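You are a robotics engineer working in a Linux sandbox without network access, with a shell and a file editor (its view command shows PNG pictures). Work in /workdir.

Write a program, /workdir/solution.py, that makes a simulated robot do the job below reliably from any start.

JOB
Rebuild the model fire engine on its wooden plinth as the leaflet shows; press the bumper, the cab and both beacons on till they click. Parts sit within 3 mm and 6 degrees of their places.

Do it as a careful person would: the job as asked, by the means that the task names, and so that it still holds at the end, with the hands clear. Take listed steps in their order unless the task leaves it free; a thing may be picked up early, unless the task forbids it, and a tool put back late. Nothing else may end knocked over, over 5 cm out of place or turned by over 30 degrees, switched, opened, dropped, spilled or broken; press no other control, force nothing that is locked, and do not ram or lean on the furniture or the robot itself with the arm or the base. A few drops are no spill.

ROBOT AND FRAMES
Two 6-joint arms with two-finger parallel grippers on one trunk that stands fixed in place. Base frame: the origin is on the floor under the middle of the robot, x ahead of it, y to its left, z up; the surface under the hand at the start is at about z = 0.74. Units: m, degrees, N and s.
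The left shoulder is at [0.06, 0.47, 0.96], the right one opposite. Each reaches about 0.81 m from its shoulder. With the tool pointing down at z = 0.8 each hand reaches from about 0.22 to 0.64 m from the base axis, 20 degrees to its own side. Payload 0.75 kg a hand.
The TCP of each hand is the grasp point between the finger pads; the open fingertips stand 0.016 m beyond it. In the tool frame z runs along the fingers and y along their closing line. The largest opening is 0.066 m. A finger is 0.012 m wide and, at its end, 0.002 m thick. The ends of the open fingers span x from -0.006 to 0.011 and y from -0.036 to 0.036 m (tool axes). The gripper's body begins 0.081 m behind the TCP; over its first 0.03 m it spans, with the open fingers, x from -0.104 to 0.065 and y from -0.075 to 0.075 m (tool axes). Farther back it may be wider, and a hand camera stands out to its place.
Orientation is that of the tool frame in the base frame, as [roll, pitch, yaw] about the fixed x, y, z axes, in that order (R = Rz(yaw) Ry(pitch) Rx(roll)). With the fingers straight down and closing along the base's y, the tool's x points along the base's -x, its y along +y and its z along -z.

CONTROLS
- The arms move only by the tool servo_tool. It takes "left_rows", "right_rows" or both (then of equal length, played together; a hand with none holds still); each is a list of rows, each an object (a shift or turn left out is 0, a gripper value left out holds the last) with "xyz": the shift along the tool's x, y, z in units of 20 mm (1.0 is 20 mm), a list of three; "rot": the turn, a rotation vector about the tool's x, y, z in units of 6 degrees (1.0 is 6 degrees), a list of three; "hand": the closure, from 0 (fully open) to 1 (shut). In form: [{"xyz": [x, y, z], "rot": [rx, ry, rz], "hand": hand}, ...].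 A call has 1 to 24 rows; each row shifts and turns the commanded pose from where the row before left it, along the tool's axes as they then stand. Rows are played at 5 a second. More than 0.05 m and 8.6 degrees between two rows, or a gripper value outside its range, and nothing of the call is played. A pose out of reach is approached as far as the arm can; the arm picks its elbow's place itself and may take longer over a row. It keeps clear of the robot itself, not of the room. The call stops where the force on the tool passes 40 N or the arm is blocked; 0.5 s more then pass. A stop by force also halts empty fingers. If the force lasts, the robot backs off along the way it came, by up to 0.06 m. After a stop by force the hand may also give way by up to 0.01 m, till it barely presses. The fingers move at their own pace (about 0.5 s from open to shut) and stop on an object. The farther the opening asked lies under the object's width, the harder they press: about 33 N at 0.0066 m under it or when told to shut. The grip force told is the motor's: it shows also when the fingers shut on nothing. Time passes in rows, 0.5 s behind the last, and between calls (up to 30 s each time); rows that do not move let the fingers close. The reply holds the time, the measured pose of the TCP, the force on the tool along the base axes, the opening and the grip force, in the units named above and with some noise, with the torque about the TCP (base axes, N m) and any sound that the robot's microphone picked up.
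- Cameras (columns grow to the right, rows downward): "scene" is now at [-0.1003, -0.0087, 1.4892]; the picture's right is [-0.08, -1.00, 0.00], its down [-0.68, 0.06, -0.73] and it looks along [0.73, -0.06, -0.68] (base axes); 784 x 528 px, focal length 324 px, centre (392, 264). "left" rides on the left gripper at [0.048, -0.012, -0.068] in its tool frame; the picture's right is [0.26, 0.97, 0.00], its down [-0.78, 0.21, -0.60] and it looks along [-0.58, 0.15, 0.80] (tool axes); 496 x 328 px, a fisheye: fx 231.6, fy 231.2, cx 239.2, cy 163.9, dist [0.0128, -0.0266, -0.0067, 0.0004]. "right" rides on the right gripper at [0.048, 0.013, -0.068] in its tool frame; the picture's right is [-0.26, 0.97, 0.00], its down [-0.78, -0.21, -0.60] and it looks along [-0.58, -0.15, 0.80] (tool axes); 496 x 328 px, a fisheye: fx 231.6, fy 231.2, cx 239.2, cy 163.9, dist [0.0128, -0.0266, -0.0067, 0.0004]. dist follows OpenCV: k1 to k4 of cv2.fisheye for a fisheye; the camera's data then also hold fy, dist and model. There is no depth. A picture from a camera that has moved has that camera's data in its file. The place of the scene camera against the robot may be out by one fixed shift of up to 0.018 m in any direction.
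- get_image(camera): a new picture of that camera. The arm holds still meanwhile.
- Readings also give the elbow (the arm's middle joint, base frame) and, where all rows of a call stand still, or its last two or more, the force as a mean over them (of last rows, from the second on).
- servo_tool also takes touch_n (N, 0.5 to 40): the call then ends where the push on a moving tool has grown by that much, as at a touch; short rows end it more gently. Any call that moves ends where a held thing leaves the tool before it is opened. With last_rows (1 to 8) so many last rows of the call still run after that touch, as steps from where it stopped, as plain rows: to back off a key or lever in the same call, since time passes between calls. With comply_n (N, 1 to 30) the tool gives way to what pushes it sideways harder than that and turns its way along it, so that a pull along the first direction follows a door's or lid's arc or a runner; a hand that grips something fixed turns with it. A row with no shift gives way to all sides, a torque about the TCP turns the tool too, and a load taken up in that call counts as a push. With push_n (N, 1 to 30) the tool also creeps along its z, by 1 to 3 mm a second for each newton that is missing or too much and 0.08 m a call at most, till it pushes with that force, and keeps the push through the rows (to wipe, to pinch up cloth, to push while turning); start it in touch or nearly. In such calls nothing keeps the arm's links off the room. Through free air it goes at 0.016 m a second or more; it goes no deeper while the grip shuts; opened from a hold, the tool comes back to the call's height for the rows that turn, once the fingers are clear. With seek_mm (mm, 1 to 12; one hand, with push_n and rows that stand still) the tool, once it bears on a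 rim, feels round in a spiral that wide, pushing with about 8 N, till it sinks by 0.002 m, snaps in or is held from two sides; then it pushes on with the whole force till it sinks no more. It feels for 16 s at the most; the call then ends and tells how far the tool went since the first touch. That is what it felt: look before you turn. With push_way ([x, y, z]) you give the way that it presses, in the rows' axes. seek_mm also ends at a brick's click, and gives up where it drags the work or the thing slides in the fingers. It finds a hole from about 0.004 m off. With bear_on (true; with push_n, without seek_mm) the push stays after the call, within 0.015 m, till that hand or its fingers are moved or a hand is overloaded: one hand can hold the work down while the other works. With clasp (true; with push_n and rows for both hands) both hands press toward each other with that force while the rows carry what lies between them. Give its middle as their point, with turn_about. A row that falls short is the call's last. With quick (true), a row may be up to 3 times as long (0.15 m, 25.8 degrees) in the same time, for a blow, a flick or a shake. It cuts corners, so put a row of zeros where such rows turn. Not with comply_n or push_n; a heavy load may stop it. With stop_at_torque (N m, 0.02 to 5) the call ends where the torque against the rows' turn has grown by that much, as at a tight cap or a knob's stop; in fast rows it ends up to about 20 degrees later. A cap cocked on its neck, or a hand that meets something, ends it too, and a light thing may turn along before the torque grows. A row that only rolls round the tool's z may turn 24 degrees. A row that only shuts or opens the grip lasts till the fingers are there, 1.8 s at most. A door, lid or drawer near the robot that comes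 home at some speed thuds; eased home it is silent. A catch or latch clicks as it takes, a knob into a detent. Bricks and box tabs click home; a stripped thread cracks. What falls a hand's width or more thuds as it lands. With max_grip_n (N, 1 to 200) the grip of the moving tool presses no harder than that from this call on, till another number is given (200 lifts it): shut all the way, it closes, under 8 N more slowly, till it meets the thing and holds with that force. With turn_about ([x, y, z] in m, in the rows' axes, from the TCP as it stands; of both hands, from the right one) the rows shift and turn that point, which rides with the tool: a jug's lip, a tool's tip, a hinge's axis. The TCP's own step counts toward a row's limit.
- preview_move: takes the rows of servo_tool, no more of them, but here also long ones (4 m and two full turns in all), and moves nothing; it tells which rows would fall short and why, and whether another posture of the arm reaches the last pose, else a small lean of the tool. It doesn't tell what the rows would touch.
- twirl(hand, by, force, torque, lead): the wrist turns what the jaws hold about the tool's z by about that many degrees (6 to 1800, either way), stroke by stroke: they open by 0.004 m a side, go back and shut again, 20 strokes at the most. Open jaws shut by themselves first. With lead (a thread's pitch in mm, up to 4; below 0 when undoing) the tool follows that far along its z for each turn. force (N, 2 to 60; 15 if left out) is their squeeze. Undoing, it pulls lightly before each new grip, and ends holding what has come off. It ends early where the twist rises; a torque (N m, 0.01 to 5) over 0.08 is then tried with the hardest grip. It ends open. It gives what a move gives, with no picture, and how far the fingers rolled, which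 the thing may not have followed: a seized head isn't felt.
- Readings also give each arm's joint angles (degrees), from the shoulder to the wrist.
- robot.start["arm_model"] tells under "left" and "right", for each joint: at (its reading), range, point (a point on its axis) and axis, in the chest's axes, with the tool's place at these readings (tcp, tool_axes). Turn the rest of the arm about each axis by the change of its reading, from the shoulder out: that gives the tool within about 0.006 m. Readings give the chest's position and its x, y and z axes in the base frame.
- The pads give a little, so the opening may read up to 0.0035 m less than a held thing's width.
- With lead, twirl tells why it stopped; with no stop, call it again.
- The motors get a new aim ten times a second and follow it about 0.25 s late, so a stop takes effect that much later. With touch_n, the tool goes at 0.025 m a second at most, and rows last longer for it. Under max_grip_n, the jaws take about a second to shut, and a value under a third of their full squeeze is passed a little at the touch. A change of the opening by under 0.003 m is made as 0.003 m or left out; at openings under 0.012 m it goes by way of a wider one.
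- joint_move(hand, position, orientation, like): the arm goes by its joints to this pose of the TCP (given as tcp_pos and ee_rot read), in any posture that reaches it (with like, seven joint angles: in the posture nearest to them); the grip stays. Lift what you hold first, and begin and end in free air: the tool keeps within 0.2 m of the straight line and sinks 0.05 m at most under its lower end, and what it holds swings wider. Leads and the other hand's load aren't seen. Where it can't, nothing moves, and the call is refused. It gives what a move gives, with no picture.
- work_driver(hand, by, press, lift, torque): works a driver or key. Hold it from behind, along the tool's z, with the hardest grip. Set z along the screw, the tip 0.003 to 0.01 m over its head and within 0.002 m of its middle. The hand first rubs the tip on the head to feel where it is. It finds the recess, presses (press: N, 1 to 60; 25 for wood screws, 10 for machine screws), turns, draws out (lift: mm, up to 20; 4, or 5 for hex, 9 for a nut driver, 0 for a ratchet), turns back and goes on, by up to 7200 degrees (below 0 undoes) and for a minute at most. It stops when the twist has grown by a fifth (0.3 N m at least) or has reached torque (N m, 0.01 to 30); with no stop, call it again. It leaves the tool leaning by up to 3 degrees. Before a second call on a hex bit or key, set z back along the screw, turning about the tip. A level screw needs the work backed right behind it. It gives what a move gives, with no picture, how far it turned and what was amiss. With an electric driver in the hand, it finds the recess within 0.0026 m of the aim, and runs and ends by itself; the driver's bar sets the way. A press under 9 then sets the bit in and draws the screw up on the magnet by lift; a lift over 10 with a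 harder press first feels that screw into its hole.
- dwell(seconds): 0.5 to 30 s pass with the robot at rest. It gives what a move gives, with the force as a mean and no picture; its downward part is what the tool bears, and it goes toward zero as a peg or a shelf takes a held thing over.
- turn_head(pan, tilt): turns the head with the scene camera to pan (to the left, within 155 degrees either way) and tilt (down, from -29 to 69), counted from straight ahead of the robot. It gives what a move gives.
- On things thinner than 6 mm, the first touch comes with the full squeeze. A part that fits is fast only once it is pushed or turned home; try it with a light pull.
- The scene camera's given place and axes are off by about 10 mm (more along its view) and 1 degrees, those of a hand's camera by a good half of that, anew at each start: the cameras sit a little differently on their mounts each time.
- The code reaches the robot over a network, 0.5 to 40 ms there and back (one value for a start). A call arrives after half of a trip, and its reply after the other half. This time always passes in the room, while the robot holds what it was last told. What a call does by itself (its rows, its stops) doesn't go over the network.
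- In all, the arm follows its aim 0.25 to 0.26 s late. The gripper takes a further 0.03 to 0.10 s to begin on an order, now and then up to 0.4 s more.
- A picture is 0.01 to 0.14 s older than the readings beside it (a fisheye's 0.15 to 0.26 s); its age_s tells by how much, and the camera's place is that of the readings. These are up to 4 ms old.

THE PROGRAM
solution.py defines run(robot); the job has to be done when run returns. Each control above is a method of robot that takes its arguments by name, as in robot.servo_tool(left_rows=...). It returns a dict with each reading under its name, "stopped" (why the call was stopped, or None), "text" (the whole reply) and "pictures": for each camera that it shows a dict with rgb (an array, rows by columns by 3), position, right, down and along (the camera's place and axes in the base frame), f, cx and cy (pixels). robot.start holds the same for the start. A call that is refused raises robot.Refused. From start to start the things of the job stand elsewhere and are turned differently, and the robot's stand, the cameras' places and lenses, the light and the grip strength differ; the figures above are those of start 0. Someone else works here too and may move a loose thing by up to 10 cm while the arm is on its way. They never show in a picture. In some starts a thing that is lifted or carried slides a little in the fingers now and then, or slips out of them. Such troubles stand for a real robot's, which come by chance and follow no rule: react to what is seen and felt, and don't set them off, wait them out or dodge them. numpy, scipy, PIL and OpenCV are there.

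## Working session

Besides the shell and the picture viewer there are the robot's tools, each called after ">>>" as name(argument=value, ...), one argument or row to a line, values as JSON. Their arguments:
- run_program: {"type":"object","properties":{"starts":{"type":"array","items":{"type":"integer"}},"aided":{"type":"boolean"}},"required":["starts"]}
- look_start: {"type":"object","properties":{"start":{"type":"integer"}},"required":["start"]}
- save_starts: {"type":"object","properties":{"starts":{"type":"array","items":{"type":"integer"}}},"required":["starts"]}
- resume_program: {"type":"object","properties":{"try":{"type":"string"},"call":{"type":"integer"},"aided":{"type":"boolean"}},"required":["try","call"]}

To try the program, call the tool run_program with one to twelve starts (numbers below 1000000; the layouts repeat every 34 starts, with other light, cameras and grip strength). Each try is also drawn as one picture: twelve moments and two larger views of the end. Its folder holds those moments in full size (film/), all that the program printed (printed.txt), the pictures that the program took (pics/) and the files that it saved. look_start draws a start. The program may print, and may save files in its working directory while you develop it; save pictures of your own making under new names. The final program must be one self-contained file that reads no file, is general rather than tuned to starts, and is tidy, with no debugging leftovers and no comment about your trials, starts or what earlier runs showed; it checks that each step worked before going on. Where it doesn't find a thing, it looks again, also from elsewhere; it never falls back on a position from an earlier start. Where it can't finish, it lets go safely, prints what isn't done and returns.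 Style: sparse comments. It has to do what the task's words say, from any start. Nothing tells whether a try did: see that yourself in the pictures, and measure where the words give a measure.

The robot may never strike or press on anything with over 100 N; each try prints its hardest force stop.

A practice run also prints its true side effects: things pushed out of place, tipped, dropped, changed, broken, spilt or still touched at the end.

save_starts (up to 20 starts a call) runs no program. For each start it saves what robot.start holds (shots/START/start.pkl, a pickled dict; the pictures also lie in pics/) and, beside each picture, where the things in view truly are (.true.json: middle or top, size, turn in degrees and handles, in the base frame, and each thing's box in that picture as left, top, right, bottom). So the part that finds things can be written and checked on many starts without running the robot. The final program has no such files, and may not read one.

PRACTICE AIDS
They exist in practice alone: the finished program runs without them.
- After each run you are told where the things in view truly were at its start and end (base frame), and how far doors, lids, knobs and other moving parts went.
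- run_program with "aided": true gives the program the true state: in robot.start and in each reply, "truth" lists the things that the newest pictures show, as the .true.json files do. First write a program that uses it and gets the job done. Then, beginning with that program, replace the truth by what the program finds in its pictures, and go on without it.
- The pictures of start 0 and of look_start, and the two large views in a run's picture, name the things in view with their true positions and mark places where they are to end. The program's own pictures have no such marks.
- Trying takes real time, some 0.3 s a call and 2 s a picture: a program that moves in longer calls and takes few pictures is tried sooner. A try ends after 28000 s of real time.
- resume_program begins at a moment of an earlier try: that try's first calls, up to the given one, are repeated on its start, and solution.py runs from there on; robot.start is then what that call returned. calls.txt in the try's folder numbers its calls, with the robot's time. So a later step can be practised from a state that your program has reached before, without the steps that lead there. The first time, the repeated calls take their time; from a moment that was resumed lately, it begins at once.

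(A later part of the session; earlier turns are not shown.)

>>> run_program(
  starts=[200,201,202,203,204,205],
  aided=true,
)

```text
start 200: the program ran to its end; ended at 1513 s after 1255 calls; force stops 0; side effects: none; picture: runs/042_start200/film.png
truly, at the start (base frame, m): fire engine chassis middle [0.511, -0.047, 0.784], turned -90.0 degrees; headlight panel middle [0.606, 0.095, 0.757], turned 154.0 degrees; brass bell middle [0.59, 0.263, 0.756], turned -9.0 degrees; siren middle [0.496, 0.206, 0.758], turned -156.0 degrees; cab interior middle [0.381, 0.226, 0.765], turned -89.0 degrees; engine cover middle [0.315, 0.134, 0.761], turned -44.0 degrees; tool locker middle [0.58, -0.405, 0.755], turned -42.0 degrees; yellow ladder middle [0.479, -0.399, 0.755], turned 94.0 degrees; boom cradle middle [0.335, -0.386, 0.767], turned 74.0 degrees; boom turret middle [0.38, -0.3, 0.764], turned 106.0 degrees; main boom middle [0.401, -0.052, 0.758], turned -88.0 degrees; basket boom middle [0.331, -0.062, 0.754], turned -89.0 degrees; rescue basket middle [0.409, -0.414, 0.76], turned 14.0 degrees; front bumper middle [0.575, 0.202, 0.756], turned -18.0 degrees; fire engine cab middle [0.393, 0.388, 0.778], turned -52.0 degrees; amber beacon middle [0.293, -0.056, 0.755], turned -46.0 degrees
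truly, at the end (base frame, m): fire engine chassis middle [0.511, -0.047, 0.784], turned -90.0 degrees; headlight panel middle [0.511, 0.11, 0.8], turned -90.0 degrees; siren middle [0.482, 0.116, 0.8], turned -90.0 degrees; cab interior middle [0.512, 0.074, 0.801], turned -90.0 degrees; engine cover middle [0.511, 0.01, 0.809], turned -90.0 degrees; tool locker middle [0.484, -0.087, 0.819], turned -90.0 degrees; boom cradle middle [0.511, -0.021, 0.831], turned -90.0 degrees; boom turret middle [0.511, -0.177, 0.828], turned 90.0 degrees; main boom middle [0.511, -0.093, 0.848], turned -90.0 degrees; basket boom middle [0.511, -0.11, 0.858], turned -90.0 degrees; rescue basket middle [0.511, -0.209, 0.868], turned 90.0 degrees; front bumper middle [0.511, 0.117, 0.788], turned -90.0 degrees; fire engine cab middle [0.511, 0.065, 0.814], turned -90.0 degrees; amber beacon middle [0.495, 0.075, 0.845], turned 18.0 degrees
built 16 calls 1255 pictures 154 troubles []

start 201: the program ran to its end; ended at 1660 s after 627 calls; force stops 0; side effects: none; picture: runs/042_start201/film.png
truly, at the start (base frame, m): fire engine chassis middle [0.511, -0.047, 0.784], turned -90.0 degrees; headlight panel middle [0.583, 0.334, 0.757], turned -145.0 degrees; siren middle [0.56, 0.294, 0.758], turned -30.0 degrees; cab interior middle [0.344, 0.2, 0.765], turned -129.0 degrees; engine cover middle [0.492, 0.362, 0.761], turned -95.0 degrees; tool locker middle [0.578, -0.414, 0.755], turned -145.0 degrees; yellow ladder middle [0.523, -0.321, 0.755], turned -49.0 degrees; boom cradle middle [0.29, -0.33, 0.767], turned 147.0 degrees; boom turret middle [0.356, -0.261, 0.764], turned -172.0 degrees; main boom middle [0.401, -0.052, 0.758], turned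 -88.0 degrees; basket boom middle [0.334, 0.025, 0.754], turned -87.0 degrees; rescue basket middle [0.298, -0.247, 0.76], turned -25.0 degrees; front bumper middle [0.495, 0.278, 0.756], turned 56.0 degrees; fire engine cab middle [0.313, 0.291, 0.778], turned -104.0 degrees; amber beacon middle [0.318, -0.153, 0.755], turned -45.0 degrees; amber beacon middle [0.391, 0.342, 0.755], turned 142.0 degrees
truly, at the end (base frame, m): fire engine chassis middle [0.511, -0.047, 0.784], turned -90.0 degrees; headlight panel middle [0.583, 0.334, 0.757], turned -145.0 degrees; brass bell middle [0.671, 0.247, 0.748], turned 48.0 degrees; siren middle [0.56, 0.294, 0.758], turned -30.0 degrees; cab interior middle [0.412, 0.144, 0.765], turned -119.0 degrees; engine cover middle [0.492, 0.362, 0.761], turned -95.0 degrees; tool locker middle [0.578, -0.414, 0.755], turned -145.0 degrees; yellow ladder middle [0.523, -0.321, 0.755], turned -49.0 degrees; boom cradle middle [0.29, -0.33, 0.767], turned 147.0 degrees; boom turret middle [0.356, -0.261, 0.764], turned -172.0 degrees; main boom middle [0.401, -0.052, 0.758], turned -88.0 degrees; basket boom middle [0.334, 0.025, 0.754], turned -87.0 degrees; rescue basket middle [0.298, -0.247, 0.76], turned -25.0 degrees; front bumper middle [0.511, 0.117, 0.789], turned -90.0 degrees; fire engine cab middle [0.313, 0.291, 0.778], turned -104.0 degrees; amber beacon middle [0.318, -0.153, 0.755], turned -45.0 degrees
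Stopped: the bumper is nowhere to be seen. Not done: bumper, headlight panel, siren, bell, interior, cab, left beacon, right beacon, engine cover, cradle, ladder, locker, turret, main boom, basket boom, basket.
built 0 calls 627 pictures 163 troubles [' bumper the bumper slipped out']

start 202: the program ran to its end; ended at 1745 s after 1405 calls; force stops 0; side effects: none; picture: runs/042_start202/film.png
truly, at the start (base frame, m): fire engine chassis middle [0.52, -0.041, 0.784], turned -89.0 degrees; headlight panel middle [0.621, 0.289, 0.749], turned 5.0 degrees; brass bell middle [0.57, 0.252, 0.756], turned 3.0 degrees; siren middle [0.514, 0.282, 0.758], turned 173.0 degrees; cab interior middle [0.293, 0.09, 0.765], turned -108.0 degrees; engine cover middle [0.281, -0.022, 0.761], turned -6.0 degrees; tool locker middle [0.514, -0.263, 0.755], turned -179.0 degrees; yellow ladder middle [0.639, -0.328, 0.747], turned 46.0 degrees; boom cradle middle [0.292, -0.2, 0.767], turned 92.0 degrees; boom turret middle [0.311, -0.367, 0.764], turned -59.0 degrees; main boom middle [0.386, -0.046, 0.758], turned -87.0 degrees; basket boom middle [0.341, -0.078, 0.754], turned 87.0 degrees; rescue basket middle [0.432, -0.468, 0.76], turned 14.0 degrees; front bumper middle [0.577, 0.204, 0.756], turned 89.0 degrees; fire engine cab middle [0.385, 0.395, 0.778], turned -49.0 degrees; amber beacon middle [0.398, 0.072, 0.755], turned 177.0 degrees
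truly, at the end (base frame, m): fire engine chassis middle [0.52, -0.041, 0.784], turned -89.0 degrees; headlight panel middle [0.517, 0.117, 0.8], turned -87.0 degrees; siren middle [0.487, 0.121, 0.8], turned -90.0 degrees; cab interior middle [0.518, 0.081, 0.801], turned -89.0 degrees; engine cover middle [0.519, 0.016, 0.809], turned -89.0 degrees; tool locker middle [0.493, -0.081, 0.819], turned -89.0 degrees; boom cradle middle [0.52, -0.015, 0.831], turned -89.0 degrees; boom turret middle [0.523, -0.171, 0.828], turned -179.0 degrees; main boom middle [0.521, -0.086, 0.848], turned -89.0 degrees; basket boom middle [0.522, -0.103, 0.858], turned -88.0 degrees; rescue basket middle [0.525, -0.203, 0.868], turned 92.0 degrees; front bumper middle [0.517, 0.123, 0.788], turned -89.0 degrees; fire engine cab middle [0.518, 0.072, 0.814], turned -89.0 degrees; amber beacon middle [0.502, 0.081, 0.845], turned -171.0 degrees; amber beacon middle [0.534, 0.082, 0.845], turned -82.0 degrees
built 16 calls 1405 pictures 171 troubles [" bell the bell doesn't sit"]

start 203: the program ran to its end; ended at 1749 s after 1444 calls; force stops 0; side effects: none; picture: runs/042_start203/film.png
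truly, at the start (base frame, m): fire engine chassis middle [0.511, -0.047, 0.784], turned -90.0 degrees; headlight panel middle [0.53, 0.32, 0.757], turned 90.0 degrees; brass bell middle [0.478, 0.173, 0.756], turned 70.0 degrees; siren middle [0.591, 0.122, 0.758], turned 108.0 degrees; cab interior middle [0.368, 0.254, 0.765], turned 125.0 degrees; engine cover middle [0.384, 0.171, 0.761], turned -139.0 degrees; tool locker middle [0.543, -0.371, 0.755], turned -111.0 degrees; yellow ladder middle [0.516, -0.294, 0.755], turned 0.0 degrees; boom cradle middle [0.375, -0.357, 0.767], turned 53.0 degrees; boom turret middle [0.382, -0.26, 0.764], turned 82.0 degrees; main boom middle [0.386, 0.011, 0.758], turned -89.0 degrees; basket boom middle [0.331, -0.062, 0.754], turned -89.0 degrees; rescue basket middle [0.35, -0.459, 0.76], turned 61.0 degrees; front bumper middle [0.552, 0.265, 0.756], turned -73.0 degrees; fire engine cab middle [0.394, 0.415, 0.775], turned -6.0 degrees; amber beacon middle [0.47, 0.362, 0.755], turned -35.0 degrees
truly, at the end (base frame, m): fire engine chassis middle [0.511, -0.047, 0.784], turned -90.0 degrees; headlight panel middle [0.511, 0.111, 0.8], turned -90.0 degrees; siren middle [0.481, 0.116, 0.8], turned -90.0 degrees; cab interior middle [0.512, 0.074, 0.801], turned -90.0 degrees; engine cover middle [0.511, 0.01, 0.809], turned 90.0 degrees; tool locker middle [0.483, -0.087, 0.819], turned 89.0 degrees; boom cradle middle [0.512, -0.021, 0.831], turned -90.0 degrees; boom turret middle [0.511, -0.177, 0.828], turned 0.0 degrees; main boom middle [0.511, -0.092, 0.848], turned -90.0 degrees; basket boom middle [0.511, -0.11, 0.858], turned -90.0 degrees; rescue basket middle [0.511, -0.21, 0.868], turned 90.0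 degrees; front bumper middle [0.511, 0.117, 0.788], turned -90.0 degrees; fire engine cab middle [0.511, 0.066, 0.814], turned -90.0 degrees; amber beacon middle [0.495, 0.075, 0.845], turned -20.0 degrees; amber beacon middle [0.527, 0.075, 0.845], turned -82.0 degrees
built 16 calls 1444 pictures 168 troubles []

start 204: the program ran to its end; ended at 1551 s after 1285 calls; force stops 0; side effects: none; picture: runs/042_start204/film.png
truly, at the start (base frame, m): fire engine chassis middle [0.498, -0.068, 0.784], turned -90.0 degrees; headlight panel middle [0.676, 0.258, 0.749], turned -47.0 degrees; brass bell middle [0.515, 0.317, 0.756], turned 123.0 degrees; siren middle [0.502, 0.249, 0.758], turned -77.0 degrees; cab interior middle [0.378, 0.179, 0.765], turned -137.0 degrees; engine cover middle [0.288, 0.14, 0.761], turned -101.0 degrees; tool locker middle [0.675, -0.336, 0.747], turned 95.0 degrees; yellow ladder middle [0.559, -0.346, 0.755], turned -99.0 degrees; boom cradle middle [0.294, -0.298, 0.767], turned -36.0 degrees; boom turret middle [0.354, -0.3, 0.764], turned -144.0 degrees; main boom middle [0.388, -0.074, 0.758], turned -87.0 degrees; basket boom middle [0.318, -0.084, 0.754], turned -89.0 degrees; rescue basket middle [0.288, -0.358, 0.76], turned -136.0 degrees; front bumper middle [0.543, 0.167, 0.756], turned 66.0 degrees; fire engine cab middle [0.365, 0.37, 0.778], turned -125.0 degrees; amber beacon middle [0.547, 0.35, 0.755], turned -94.0 degrees
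truly, at the end (base frame, m): fire engine chassis middle [0.498, -0.068, 0.784], turned -90.0 degrees; headlight panel middle [0.497, 0.089, 0.8], turned -89.0 degrees; brass bell middle [0.527, 0.095, 0.799], turned -28.0 degrees; siren middle [0.467, 0.094, 0.8], turned -90.0 degrees; cab interior middle [0.497, 0.053, 0.801], turned -90.0 degrees; engine cover middle [0.498, -0.011, 0.809], turned -90.0 degrees; tool locker middle [0.47, -0.108, 0.819], turned 90.0 degrees; yellow ladder middle [0.527, -0.108, 0.819], turned 90.0 degrees; boom cradle middle [0.498, -0.042, 0.831], turned -90.0 degrees; boom turret middle [0.499, -0.198, 0.828], turned -179.0 degrees; main boom middle [0.499, -0.114, 0.848], turned -90.0 degrees; basket boom middle [0.499, -0.131, 0.858], turned -89.0 degrees; rescue basket middle [0.501, -0.231, 0.868], turned -89.0 degrees; front bumper middle [0.497, 0.096, 0.788], turned -90.0 degrees; fire engine cab middle [0.497, 0.044, 0.814], turned -90.0 degrees; amber beacon middle [0.513, 0.054, 0.845], turned -113.0 degrees
built 16 calls 1285 pictures 156 troubles []

start 205: the program ran to its end; ended at 2185 s after 1741 calls; force stops 0; side effects: none; picture: runs/042_start205/film.png
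truly, at the start (base frame, m): fire engine chassis middle [0.59, -0.062, 0.784], turned -90.0 degrees; headlight panel middle [0.737, 0.249, 0.749], turned -99.0 degrees; brass bell middle [0.585, 0.207, 0.756], turned 18.0 degrees; siren middle [0.678, 0.177, 0.758], turned 5.0 degrees; cab interior middle [0.633, 0.35, 0.765], turned 143.0 degrees; engine cover middle [0.502, 0.245, 0.761], turned 149.0 degrees; tool locker middle [0.674, -0.367, 0.755], turned 16.0 degrees; yellow ladder middle [0.586, -0.421, 0.755], turned 71.0 degrees; boom cradle middle [0.437, -0.353, 0.767], turned -115.0 degrees; boom turret middle [0.441, -0.266, 0.764], turned 26.0 degrees; main boom middle [0.488, 0.074, 0.758], turned -103.0 degrees; basket boom middle [0.378, -0.16, 0.754], turned 89.0 degrees; rescue basket middle [0.468, -0.488, 0.76], turned -122.0 degrees; front bumper middle [0.654, 0.269, 0.756], turned -51.0 degrees; fire engine cab middle [0.426, 0.351, 0.778], turned 26.0 degrees; amber beacon middle [0.375, 0.233, 0.755], turned -53.0 degrees
truly, at the end (base frame, m): fire engine chassis middle [0.59, -0.061, 0.784], turned -90.0 degrees; headlight panel middle [0.591, 0.096, 0.8], turned -89.0 degrees; siren middle [0.561, 0.101, 0.8], turned -89.0 degrees; cab interior middle [0.591, 0.06, 0.801], turned -90.0 degrees; engine cover middle [0.59, -0.005, 0.809], turned 89.0 degrees; tool locker middle [0.562, -0.102, 0.819], turned 90.0 degrees; yellow ladder middle [0.618, -0.102, 0.819], turned 89.0 degrees; boom cradle middle [0.59, -0.036, 0.831], turned -90.0 degrees; boom turret middle [0.589, -0.191, 0.828], turned 180.0 degrees; main boom middle [0.59, -0.107, 0.848], turned -90.0 degrees; basket boom middle [0.589, -0.124, 0.858], turned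 -91.0 degrees; rescue basket middle [0.588, -0.224, 0.868], turned 89.0 degrees; front bumper middle [0.591, 0.103, 0.788], turned -90.0 degrees; fire engine cab middle [0.59, 0.051, 0.814], turned -90.0 degrees; amber beacon middle [0.574, 0.061, 0.845], turned 97.0 degrees; amber beacon middle [0.606, 0.061, 0.845], turned 142.0 degrees
built 16 calls 1741 pictures 201 troubles [' bumper things have been moved', " bell the bell isn't where it was", ' cab the cab slipped out']
```

```bash
cd /workdir && ./py fin.py 042; grep -nE "find |found|PLAN|onward|TROUBLE|RESULT|SITS|PRESS|GONE|STRAY|DROP|SALV|TRUE|CLIMBED|>>" runs/042_start201/notes.txt | cut -c1-200 | head -60
```

```text
042_start200 16 snaps 4 maxerr 1.7 []
042_start201 16 snaps 0 maxerr 385.3 ['headlight panel [-222.6   72.   -42.8] yaw -55 tilt 0', 'siren [-176.9   79.2  -41.4] yaw 60 tilt 0', 'interior [-69.1 -99.  -35.9] yaw -29 tilt 0', 'engine cover [-352.   -19.   -48.2] yaw -5 tilt 0', 'locker [327.  95. -64.] yaw -55 tilt 0', 'ladder [234.  -16.  -64.1] yaw 41 tilt 0', 'cradle [ 309. -221.  -64.] yaw 57 tilt 0', 'turret [  83.8 -155.   -64.7] yaw 8 tilt 0', 'main boom [ -40.1 -110.   -90.2] yaw 2 tilt 0', 'basket boom [-134.2 -177.  -104.2] yaw 3 tilt 0', 'basket [  37.3 -213.  -108.1] yaw 65 tilt 0', 'cab [-224.6 -198.   -36.3] yaw -14 tilt 0', 'left beacon [ 228.8 -176.9  -89.8] yaw 0 tilt 0', 'right beacon [ 228.8 -209.1  -89.8] yaw 0 tilt 0', 'bell [-130.4  129.8  -50.4] yaw 0 tilt 0']
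042_start202 16 snaps 4 maxerr 2.3 []
042_start203 16 snaps 4 maxerr 305.3 ['right beacon [-286.2  -57.1  -89.8] yaw 0 tilt 0']
042_start204 16 snaps 4 maxerr 315.3 ['basket [ 0.3  3.  -0.1] yaw 1 tilt 0', 'left beacon [-295.2   65.1  -89.8] yaw 0 tilt 0']
042_start205 16 snaps 4 maxerr 2.4 []
4:[78] find 20 missing [] [('chassis', ([72., -0., 36.]), (1.44), (0.79))]
5:[81] find 21 missing [] []
6:[81]    found chassis [72. -0. 36.] 1.44 0.79 
7:[81]    find took 6 s
8:[81] find 20 missing [] [('cab', ([-127.,  339.,   30.]), (1.49), (0.33)), ('basket boom', ([-106.,   72.,    6.]), (1.79), (0.19)), ('cover', ([ 53., 410.,  13.]), (1.32), (0.12)), ('interior', ([-
9:[104]    GONE interior [-95.19 247.72  16.8 ] 30
10:[118] find 30 missing ['interior'] [('bell', ([233., 295.,   0.]), (1.4), (0.09)), ('basket', ([-142., -201.,   13.]), (1.41), (0.5)), ('siren', ([121., 342.,   9.]), (1.08), (0.64))]
13:[137] find 34 missing ['interior'] []
15:[141] find 4 missing [] [('interior', ([-27., 191.,  17.]), (1.53), (0.74))]
16:[145] find 5 missing [] []
17:[145]    found siren [121. 342.   9.] 1.14 0.76 TRUTH [-0.2 -0.9  0.8] yaw -0 tilt 0/0
18:[145]    find took 72 s
20:[145] PLAN bumper left cost 1.5 width 22.6 opening 38.6 [ 56.26 325.99   8.68] -> [ 72.51 164.4   31.03] True [-0.11  0.07 -0.99]
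28:[169]    >> servo_tool stopped in row 7 (left hand): the held thing left the tool; the commanded pose is now the measured one []
29:[170] TROUBLE bumper the bumper slipped out
31:[171] find 0 missing ['bumper'] []
37:[189]    SALVAGE bumper [45, 46, 47, 48] (([ 70.3 , 163.93,  44.93]), ([0.02, 0.03, 1.  ]), (1.5246669047808048), 1)
40:[203]    SALVAGE closer bumper [49, 50, 51, 52] None
41:[203] find 1 missing ['bumper'] []
43:[207] find 2 missing ['bumper'] []
45:[211] find 3 missing ['bumper'] []
47:[215] find 4 missing ['bumper'] []
49:[220] find 5 missing ['bumper'] []
51:[224] find 6 missing ['bumper'] []
53:[227] find 7 missing ['bumper'] []
55:[231] find 8 missing ['bumper'] []
57:[234] find 9 missing ['bumper'] []
60:[251]    SALVAGE bumper [62, 63, 64, 65] None
61:[251] find 10 missing ['bumper'] []
63:[254] find 11 missing ['bumper'] []
75:[273]    SALVAGE bumper [68, 69, 70, 71] None
76:[273] find 12 missing ['bumper'] []
78:[276] find 13 missing ['bumper'] []
90:[295]    SALVAGE bumper [74, 75, 76, 77] (([ 71.19, 156.74,  44.55]), ([ 0.03, -0.19, -0.98]), (0.7114538681627174), 1)
92:[310]    SALVAGE closer bumper [78, 79, 80, 81] None
93:[310] find 14 missing ['bumper'] []
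95:[313] find 15 missing ['bumper'] []
97:[316] find 16 missing ['bumper'] []
99:[321] find 17 missing ['bumper'] []
101:[324] find 18 missing ['bumper'] []
103:[327] find 19 missing ['bumper'] []
105:[331] find 20 missing ['bumper'] []
107:[335] find 21 missing ['bumper'] []
109:[338] find 22 missing ['bumper'] []
111:[342] find 23 missing ['bumper'] []
113:[345] find 24 missing ['bumper'] []
114:[345]    find took 143 s
115:[345] find 0 missing ['bumper'] []
117:[348] find 1 missing ['bumper'] []
119:[351] find 2 missing ['bumper'] []
121:[354] find 3 missing ['bumper'] []
123:[358] find 4 missing ['bumper'] []
125:[361] find 5 missing ['bumper'] []
127:[365] find 6 missing ['bumper'] []
129:[369] find 7 missing ['bumper'] []
131:[373] find 8 missing ['bumper'] []
133:[378] find 9 missing ['bumper'] []
136:[397]    SALVAGE bumper [102, 103, 104, 105] None
137:[397] find 10 missing ['bumper'] []
139:[401] find 11 missing ['bumper'] []
```

```bash
cd /workdir && cat src/m_job.py
```

```text
# The job

# Where to try in turn when a part comes to stand on its pins' tips, in units of its play.
PECKS = np.array([(0, 0), (0, 0), (1, 0), (-1, 0), (0, 1), (0, -1), (1.3, 1.3), (-1.3, -1.3), (1.3, -1.3), (-1.3, 1.3),
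                  (2.4, 0), (-2.4, 0), (0, 2.4), (0, -2.4)])


def squared(place, grasp, share=1.0):
    """Where a part at this place in the hand comes to lie when the jaws have closed on it and turned it square."""
    middle = apply(grasp, PAD)
    face = np.eye(3)[np.abs(grasp[:3, 1]).argmax()]
    axis = place[:3, :3] @ face * np.sign(face @ grasp[:3, 1])
    R = turn(share * unit(np.cross(axis, [0, 1, 0])) * np.arccos(min(axis[1], 1))) @ place[:3, :3]
    return pose(apply(place, middle) * [1, 0, 1], R) @ pose(-middle)


class Builder(Bench):
    def look_round(self):
        self.get_bearings()
        pictures = self.survey()
        self.find([CHASSIS], pictures)
        if not self.loose:
            raise Defeat("the chassis can't be found")
        self.built["chassis"], = self.loose
        self.find(PARTS, pictures)

    def build(self):
        tries, shunned = Counter(), {name: [] for name, *_ in STEPS}
        for _ in range(3):
            while step := next((step for step in STEPS if step[0] not in self.built), None):
                tries[step[0]] += 1
                if tries[step[0]] > 15:
                    raise Defeat("the %s won't go on" % step[0])
                try:
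                    self.transfer(step, shunned[step[0]])
                except Trouble as trouble:
                    note("TROUBLE", step[0], trouble)
                    self.recover(step)
                    self.review([step[2]])
            if self.review([name for name, *_ in STEPS]):
                return
        raise Defeat("parts keep coming off")

    def review(self, names):
        """Inspects those of these parts that are only set on; any that has come off is loose again."""
        for name, kind, *_ in STEPS:
            if name in names and name in self.built and not kind.press and kind is not INTERIOR:
                thing = self.built.pop(name)
                if self.inspect(thing, trust=0.4):
                    self.built[name] = thing
        return all(name in self.built for name in names)

    def seat(self, step):
        return self.built[step[2]].T @ pose(step[3])

    def at_hand(self, kind):
        """The loose parts of this kind, once all that is in doubt has been looked into."""
        for _ in range(3):
            if self.clues or self.scene.missing([kind] * PARTS.count(kind)):
                self.find(PARTS)
            if things := [thing for thing in self.loose if thing.kind is kind]:
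                return things
        raise Defeat("the %s is nowhere to be seen" % kind.name)

    def transfer(self, step, shunned):
        """Takes the part to its seat, or to where it can be taken better."""
        things = self.at_hand(step[1])
        for thing in things:
            seated = thing.kind.aligned(self.seat(step), thing.T)
            if thing.fallen and np.abs(apply(thing.T - seated, thing.shape.corners)).max() < 2.5:
                thing.T, thing.fallen = seated, False
                return self.finish(step, thing)
        seat = reachable_seat(self.arms, self.scene, things[0], self.seat(step))
        if seat is None:
            raise Defeat("the %s's seat is out of reach" % step[0])
        plans = [(plan_transfer(self.arms, self.scene, thing, seat, shunned, direct=thing.lead > 0.1 or not ground(thing.centre)), thing)
                 for thing in things if not thing.fallen]
        if not any(plan for plan, _ in plans):
            plans = [(plan_fetch(self.arms, self.scene, thing, shunned), thing) for thing in things]
        plan, thing = min(plans, key=lambda pair: pair[0].cost if pair[0] else np.inf)
        if plan is None:
            for arm in self.arms:
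                arm.stretch()
            self.lose(thing, thing.centre)
            raise Trouble("no hand gets at the %s" % step[0])
        arm, thing.T = plan.arm, thing.T @ plan.spin
        note("PLAN", step[0], arm.side, "cost %.1f width %.1f opening %.1f" % (plan.cost, plan.width, plan.opening), thing.centre, "->", plan.goal is not None and plan.goal[:3, 3], plan.final, (thing.T @ plan.grasp)[:3, 2])
        shunned.append((arm, thing.T @ plan.grasp))
        self.park(but=arm)
        self.pick(thing, plan)
        shunned.pop()
        astray = offset(arm.load.place, inv(plan.grasp))
        note("   astray", fmt(astray), apply(arm.load.place @ plan.grasp, PAD) - PAD)
        if plan.goal is None or np.linalg.norm(astray[3:]) > 6 * DEG or np.linalg.norm(apply(arm.load.place @ plan.grasp, PAD) - PAD) > 3:
            plan = (plan_transfer(self.arms, self.scene, thing, seat, holder=arm, direct=plan.final)
                    or plan_laying(self.arms, self.scene, arm))
            note("   onward", plan and (plan.cost, plan.goal[2, :3], (plan.goal @ plan.grasp)[:3, 2]))
            if plan is None:
                raise Trouble("there is no room to set the %s down" % step[0])
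        if plan.final:
            self.insert(arm, step, plan.goal)
        else:
            self.set_down(arm, plan.goal)

    def recover(self, step):
        """Draws the hands up, and sets down what they still hold."""
        for arm, attempt in itertools.product(self.arms, range(4)):
            if arm.load and (arm.width < 1.2 or attempt == 3):
                self.lose(arm.load.thing, arm.tool[:3, 3])
                arm.load = None
            if arm.parked or attempt and not arm.load and arm.width > OPEN - 4:
                continue
            with contextlib.suppress(Trouble):
                if arm.room(arm.tool) < 15:
                    arm.glide([backed(arm.tool, 35)], pace=12)
                if not arm.load:
                    arm.grip(OPEN)
                    continue
                self.in_hand(arm, arm.look())
                plan = attempt < 2 and (plan_transfer(self.arms, self.scene, arm.load.thing, self.seat(step), holder=arm, direct=False)
                                        or plan_laying(self.arms, self.scene, arm))
                self.set_down(arm, plan.goal if plan else arm.load.origin)

    def locate(self, thing, pic, shift=2.0, angle=3.0, reaches=(3, 2)):
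        """Refits a loose part with a new picture; the older ones count only if they agree."""
        alone = self.scene.fit(thing, [pic], rest_prior(thing, shift, angle), reaches=reaches)[0]
        moved = np.abs(apply(alone, thing.shape.corners) - apply(thing.T, thing.shape.corners)).max() > 2 and not thing.kind.round
        thing.pictures = [pic] if moved else thing.pictures[-3:] + [pic]
        return self.scene.refit(thing, thing.pictures, rest_prior(thing, shift, angle), reaches)

    def sight(self, arm, thing):
        """Looks at a loose part again, and fits it by its outline and by its colours. Gives the picture and the likeness."""
        pic = self.look(arm, thing)
        views = [self.scene.view_of(thing, pic)]

        def fitted(start, pictures, credit=0.0):
            thing.T, thing.pictures = start, pictures
            self.locate(thing, pic, 3, 4, (6, 4, 3, 2))
            likeness = self.scene.likeness(thing, pic)
            return likeness + 0.6 * red_match(thing.shape, thing.T, views) + credit, likeness, thing.T, thing.pictures

        fits = [fitted(thing.T, thing.pictures, 0.1)]
        starts = [climb(thing.shape, thing.T, views)] + [thing.T @ T for T in thing.kind.mistakes if T[0, 0] > 0.99]
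        _, likeness, thing.T, thing.pictures = max(fits + [fitted(T, []) for T in starts], key=lambda fit: fit[0])
        note("   likeness %.2f" % likeness, thing.T is not fits[0][2] and "CLIMBED")
        return pic, likeness

    def pick(self, thing, plan):
        arm = plan.arm

        def hold(dz=0.0):
            return backed(thing.T @ plan.grasp, dz)

        tips = apply(hold(), [(x, y * plan.opening / 2, 16) for x in (-1.1, 8.9) for y in (-1, 1)])
        clear = max(apply(thing.T, thing.shape.corners)[:, 2].max() - tips[:, 2].min(), 4) + 3
        if arm.width < OPEN - 4:
            arm.grip(OPEN)
        arm.travel(hold(max(clear + 28, TALLEST - tips[:, 2].min())))
        pic, likeness = self.sight(arm, thing)
        if likeness < min(thing.merit / 2, 0.6):
            self.lose(thing, thing.centre)
            raise Trouble("the %s isn't where it was" % thing.kind.name)
        self.note_strays(pic, thing.centre)
        if self.clues:
            raise Trouble("things have been moved")
        if arm.strain(hold()) == np.inf or self.scene.hand_gap(hold(), plan.opening, [thing]) < -0.5:
            raise Trouble("the %s lies otherwise than thought" % thing.kind.name)
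        arm.grip(plan.opening)
        arm.glide([hold(clear + 6)])
        arm.settle(hold(clear + 2), within=1.0)
        self.locate(thing, arm.look())
        for dz in np.arange(clear - 2, 1, -4):
            arm.step(hold(dz))
            if np.linalg.norm(arm.miss(hold(dz))[:2]) > 1.5:
                arm.settle(hold(dz), within=1.0, tries=3)
        arm.settle(hold(), within=0.8)
        if arm.miss(hold())[2] > 3.5:
            raise Trouble("the fingers don't get down round the %s" % thing.kind.name)
        arm.relax()
        if np.linalg.norm(arm.miss(hold())) > 1.8:
            arm.settle(hold(), within=0.8)
        closing = arm.tool
        arm.grip(0, max_grip_n=25)
        note("   gripped", arm.width, arm.reply[arm.side + "_grasp_force"])
        if arm.width < 1.2 or abs(arm.width - plan.width) > 3 + 0.5 * plan.width * (plan.goal is None):
            arm.grip(plan.opening)
            self.lose(thing, thing.centre)
            raise Trouble("the grip on the %s missed" % thing.kind.name)
        arm.lower(closing, PAD, 1)
        pic = arm.look()
        place = inv(arm.tool) @ thing.T
        place[1, 3] -= apply(place @ plan.grasp, PAD)[1]
        fits = []
        for share in (0, 0.33, 0.67, 1) if plan.goal is None else [0 if thing.kind.round else 1]:
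            thing.T = arm.tool @ squared(place, plan.grasp, share)
            doubt = (1.5, 4) if plan.goal is None else (np.array([0.7, 0.7, 0.2]), np.array([0.5, 0.5, 1]))
            fits.append((self.scene.refit(thing, [pic], spread(*doubt), (4, 3, 2)), thing.T))
        share, thing.T = max(fits, key=lambda fit: fit[0])
        arm.load, thing.pictures = Load(thing, inv(arm.tool) @ thing.T, arm.width, pic.seen_from(arm.mount)), []
        note("   held", pic.n, fmt(offset(arm.load.place, place)), "%.2f" % share)
        arm.glide([raised(arm.tool, 25)], pace=12)
        if plan.goal is None:
            self.in_hand(arm, arm.look())

    def in_hand(self, arm, pic):
        arm.load.thing.T = arm.tool @ arm.load.place
        arm.load.follow(pic.seen_from(arm.mount, pic.free & ~self.scene.hidden(arm.load.thing, pic)), -arm.tool[2, :3])
        arm.load.thing.T = arm.tool @ arm.load.place

    def set_down(self, arm, goal):
        load = arm.load
        arm.travel(raised(goal, 18) @ inv(load.place))
        self.in_hand(arm, arm.look())
        for dz in (9, 5, 2.5):
            arm.settle(raised(goal, dz) @ inv(load.place), within=2, tries=3)
        for dz in (1, 0, -1, -2):
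            arm.step(raised(goal, dz) @ inv(load.place), learn=False)
            if apply(arm.tool @ load.place, load.thing.shape.corners)[:, 2].min() < 0.4:
                break
        load.thing.T = resting(load.thing.shape, arm.tool @ load.place)
        self.release(arm)
        if load.thing.fallen or load.thing.doubtful or goal[2, 2] < 0.999 or self.sight(arm, load.thing)[1] < 1.1:
            self.lose(load.thing, load.thing.centre)

    def release(self, arm):
        """Opens as far as there is room, and draws back."""
        arm.relax()
        tool, thing = arm.tool, arm.load.thing
        margin = next((m for m in (16, 11, 7) if self.scene.hand_gap(tool, min(arm.width + m, OPEN), [thing], 3) > 1.5), 4)
        arm.load = None
        arm.grip(min(arm.width + margin, OPEN))
        for dz in np.arange(3, apply(thing.T, thing.shape.corners)[:, 2].max() - tool[2, 3] + 22, 4):
            arm.step(backed(tool, dz))
        arm.glide([backed(arm.tool, 30)], pace=12)
        arm.grip(OPEN)

    def watch(self, step, arm):
        """Refits the held part, the chassis and this step's carrier with a new picture."""
        pic, chassis, carrier = arm.look(), self.built["chassis"], self.built[step[2]]
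        if arm.load:
            self.in_hand(arm, pic)
            pic = pic.seen_from(pic.T, pic.free & ~grown(pic.covered(arm.load.thing.shape.solids, arm.load.thing.T), 3))
        chassis.pictures = chassis.pictures[-1:] + [pic]
        T, _, share = self.scene.fit(chassis, chassis.pictures, rest_prior(chassis, 1.0, 0.4), reaches=(4, 3, 2), most=700)
        note("   watch chassis", fmt(offset(T, chassis.T)), "%.2f" % share)
        shift = T @ inv(chassis.T)
        for thing in self.built.values():
            thing.T = T if thing is chassis else shift @ thing.T
        if carrier is not chassis:
            T, _, share = self.scene.fit(carrier, [pic], spread(np.array([0.5, 0.5, 0.1]), np.array([0.1, 0.1, 0.4])), reaches=(3, 2), most=500)
            note("   watch carrier", fmt(offset(T, carrier.T)), "%.2f" % share)
            carrier.T = T

    def insert(self, arm, step, goal):
        """Sets the held part on its pins, lets go, and presses it home if it clicks."""
        thing, twist = arm.load.thing, inv(self.seat(step)) @ goal
        arm.sounds, self.built["chassis"].pictures = "", []
        arm.travel(raised(goal, thing.kind.mouths[0] + 22) @ inv(arm.load.place))
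        self.watch(step, arm)
        with self.steadying(self.built[step[2]], arm):
            self.peck(arm, step, twist)
            thing.T = thing.kind.aligned(self.seat(step), goal)
            if thing.kind is BEACON:  # fingertips would slide off its dome
                arm.press(arm.load.place[:3, 3], thing.T[:3, 3])
            self.release(arm)
        self.finish(step, thing, bool(thing.kind.press) and arm.clicked)

    def finish(self, step, thing, clicked=False):
        if not clicked and not self.inspect(thing, [T for T in thing.kind.mistakes if abs(T[0, 0]) > 0.99]):
            raise Trouble("the %s doesn't sit" % step[0])
        if thing.kind.press and not clicked:
            self.press_home(thing)
        self.built[step[0]] = thing

    def peck(self, arm, step, twist):
        """Lowers the held part gently, here and there if need be, till it slides onto its pins."""
        load, kind = arm.load, step[1]
        mouths, low_enough = kind.mouths, 2.0 if self.built[step[2]].kind.tail else 0.5

        def aim(aside=(0, 0)):
            return nudge(self.seat(step) @ twist, np.r_[aside, 0, 0, 0, 0]) @ inv(load.place)

        for aside in PECKS * kind.play:
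            if arm.strain(aim()) == np.inf or self.scene.hand_gap(aim(), load.width, [load.thing]) < -1.5:
                raise Trouble("the %s sits badly in the hand" % step[0])
            place = load.place
            arm.settle(raised(aim(aside), mouths[0] + 4), place[:3, 3], within=0.8, tries=6)
            self.watch(step, arm)
            if np.linalg.norm(apply(load.place - place, kind.shape.middle)) > 2.5:  # to be seen better from higher up
                load.place, mouths = place, kind.mouths
                arm.glide([raised(aim(aside), mouths[0] + 22)], pace=12)
                self.watch(step, arm)
                continue
            for mouth, floor in zip(mouths, [*np.add(mouths[1:], 3.5), low_enough]):
                if (height := arm.thread(aim(aside), load.place[:3, 3], mouth, floor)) > floor:
                    break
            if height < (2.8 if kind.shape.size[0] > 80 else min(mouths[-1], 7.3) - 2.2):
                return
            mouths = kind.mouths if height > mouths[-1] + 3 else mouths[-1:]
            arm.relax()
        raise Trouble("the %s doesn't find its pins" % step[0])

    @contextlib.contextmanager
    def steadying(self, carrier, busy):
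        """Rests the other hand's fingertips on the tail of a part that would tip under the busy hand's push."""
        arm, found = next(arm for arm in self.arms if arm is not busy), None
        if carrier.kind.tail and arm.outward * (apply(carrier.T, carrier.kind.tail) - busy.tool[:3, 3])[1] > 0:
            tools, tips = touches(apply(carrier.T, carrier.kind.tail))
            apart = np.linalg.norm((tools - busy.tool)[:, :3] @ [0, 0, -130, 1], axis=1)
            with self.scene.sharing(busy.hand):
                found = cheapest(touch_strains(arm, tools) + (np.maximum(320 - apart, 0) / 25) ** 2, lambda i: (
                    0 if self.scene.hand_gap(tools[i], 0, [carrier]) > 6 else np.inf, 0), 400)
        if found is None:
            yield
            return
        touch, tip = tools[found[0]], tips[found[0]]
        note("   STEADY", touch[:3, 2], "%.1f" % found[1], apart[found[0]])
        try:
            with self.scene.sharing(busy.hand):
                self.approach(arm, touch, tip)
            arm.lower(raised(touch, 1), tip, 0)
            arm.relax()
            note("   steady at", arm.miss(touch, tip))
            with self.scene.sharing(arm.hand):
                yield
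        finally:
            with self.scene.sharing(busy.hand):
                if not arm.parked:
                    arm.glide([raised(arm.tool, 25)], pace=12)
                self.park(but=busy)
                arm.grip(OPEN)

    def approach(self, arm, touch, tip):
        """Brings the closed fingertips to just over where they are to touch."""
        arm.grip(0)
        arm.travel(raised(touch, 16))
        arm.look()
        for dz in (8, 4):
            arm.settle(raised(touch, dz), tip, within=0.6)

    def judge(self, thing, pic, mistakes):
        """How much better a picture suits a part on its seat than off it, how surely it is there, and its best place off the seat."""
        seat, shape, fits = thing.T, thing.shape, []
        lifts = [pose((0, 0, 0.8)), pose((0, 0, 7.3))] + [pose((0, 0, 4), ry(s / shape.size[0])) for s in (10, -10) if shape.size[0] > 80]
        for k, start in enumerate([*lifts, *mistakes]):
            thing.T = seat @ start
            T, _, share = self.scene.fit(thing, [pic], spread(np.array([0.4, 0.4, 0.9]), 1), reaches=(3, 2))
            seated = k < len(lifts) and apply(T - seat, shape.corners)[:, 2].max() < 3.4
            fits.append((share + red_match(shape, T, [pic]) + self.scene.favours(pic, thing, T, fits[0][2] if fits else T), seated, T))
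        thing.T = seat
        on, off = (max((fit for fit in fits if fit[1] == seated), key=lambda fit: fit[0], default=(fits[0][0] - 1, seated, seat))
                   for seated in (True, False))
        note("   SITS", thing.kind.name, pic.n, fmt(offset(on[2], seat)), "lead %.2f there %.2f" % (on[0] - off[0], self.scene.favours(pic, thing, on[2])))
        return on[0] - off[0], self.scene.favours(pic, thing, (on if on[0] > off[0] else off)[2]), off[2]

    def inspect(self, thing, mistakes=(), trust=0.0):
        """Whether a part, seen from the side, is down on its seat. In doubt it is looked at from elsewhere too."""
        pictures, verdicts, lead, there = [], [], 0, 0
        while len(pictures) < 3 and (lead < 0.25 or there < 0):
            if not (pic := self.view(thing.centre, max(110, thing.shape.radius + 30), 48, pictures, across=thing.length)):
                break
            pictures.append(pic)
            verdicts.append(self.judge(thing, pic, mistakes))
            lead, there = np.mean([verdict[:2] for verdict in verdicts], 0)
        if there < -0.05 - trust / 2:
            self.lose(thing, thing.centre)
        elif lead < -0.2 - trust:
            thing.T = min(verdicts, key=lambda verdict: verdict[0])[2]
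        else:
            return True
        return False

    def press_home(self, thing):
        """Presses on the part with closed fingertips till it clicks."""
        spot = apply(thing.T, thing.kind.press)
        tools, tips = touches(spot)
        costs, arm = min(((touch_strains(arm, tools), arm) for arm in self.arms), key=lambda option: option[0].min() + option[1].parked)
        for _ in range(6):
            found = cheapest(costs, lambda i: (0.3 * max(4 - self.scene.hand_gap(tools[i], 0, [thing], 4), 0) ** 2, 0), 400)
            if found is None:
                break
            touch, tip = tools[found[0]], tips[found[0]]
            note("   PRESS", thing.kind.name, touch[:3, 2], touch[:3, 0], "%.1f" % found[1])
            costs += np.abs(tools - touch)[:, :3, :3].max((1, 2)) < 0.6
            self.park(but=arm)
            self.approach(arm, touch, tip)
            arm.sounds = ""
            for dz in (2, 0, -1):
                arm.step(raised(touch, dz), tip, learn=False)
            arm.press(tip, spot)
            arm.glide([raised(touch, 25)], pace=12)
            arm.grip(OPEN)
            if arm.clicked:
                return
            if not self.inspect(thing):
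                raise Trouble("the %s came off under the fingers" % thing.kind.name)
        print("No click was heard from the %s." % thing.kind.name)


def run(robot):
    builder = Builder(robot)
    try:
        builder.look_round()
        builder.build()
    except (Trouble, Defeat) as trouble:
        print("Stopped: %s. Not done: %s." % (trouble, ", ".join(name for name, *_ in STEPS if name not in builder.built)))
    with contextlib.suppress(Trouble):
        builder.park()
```

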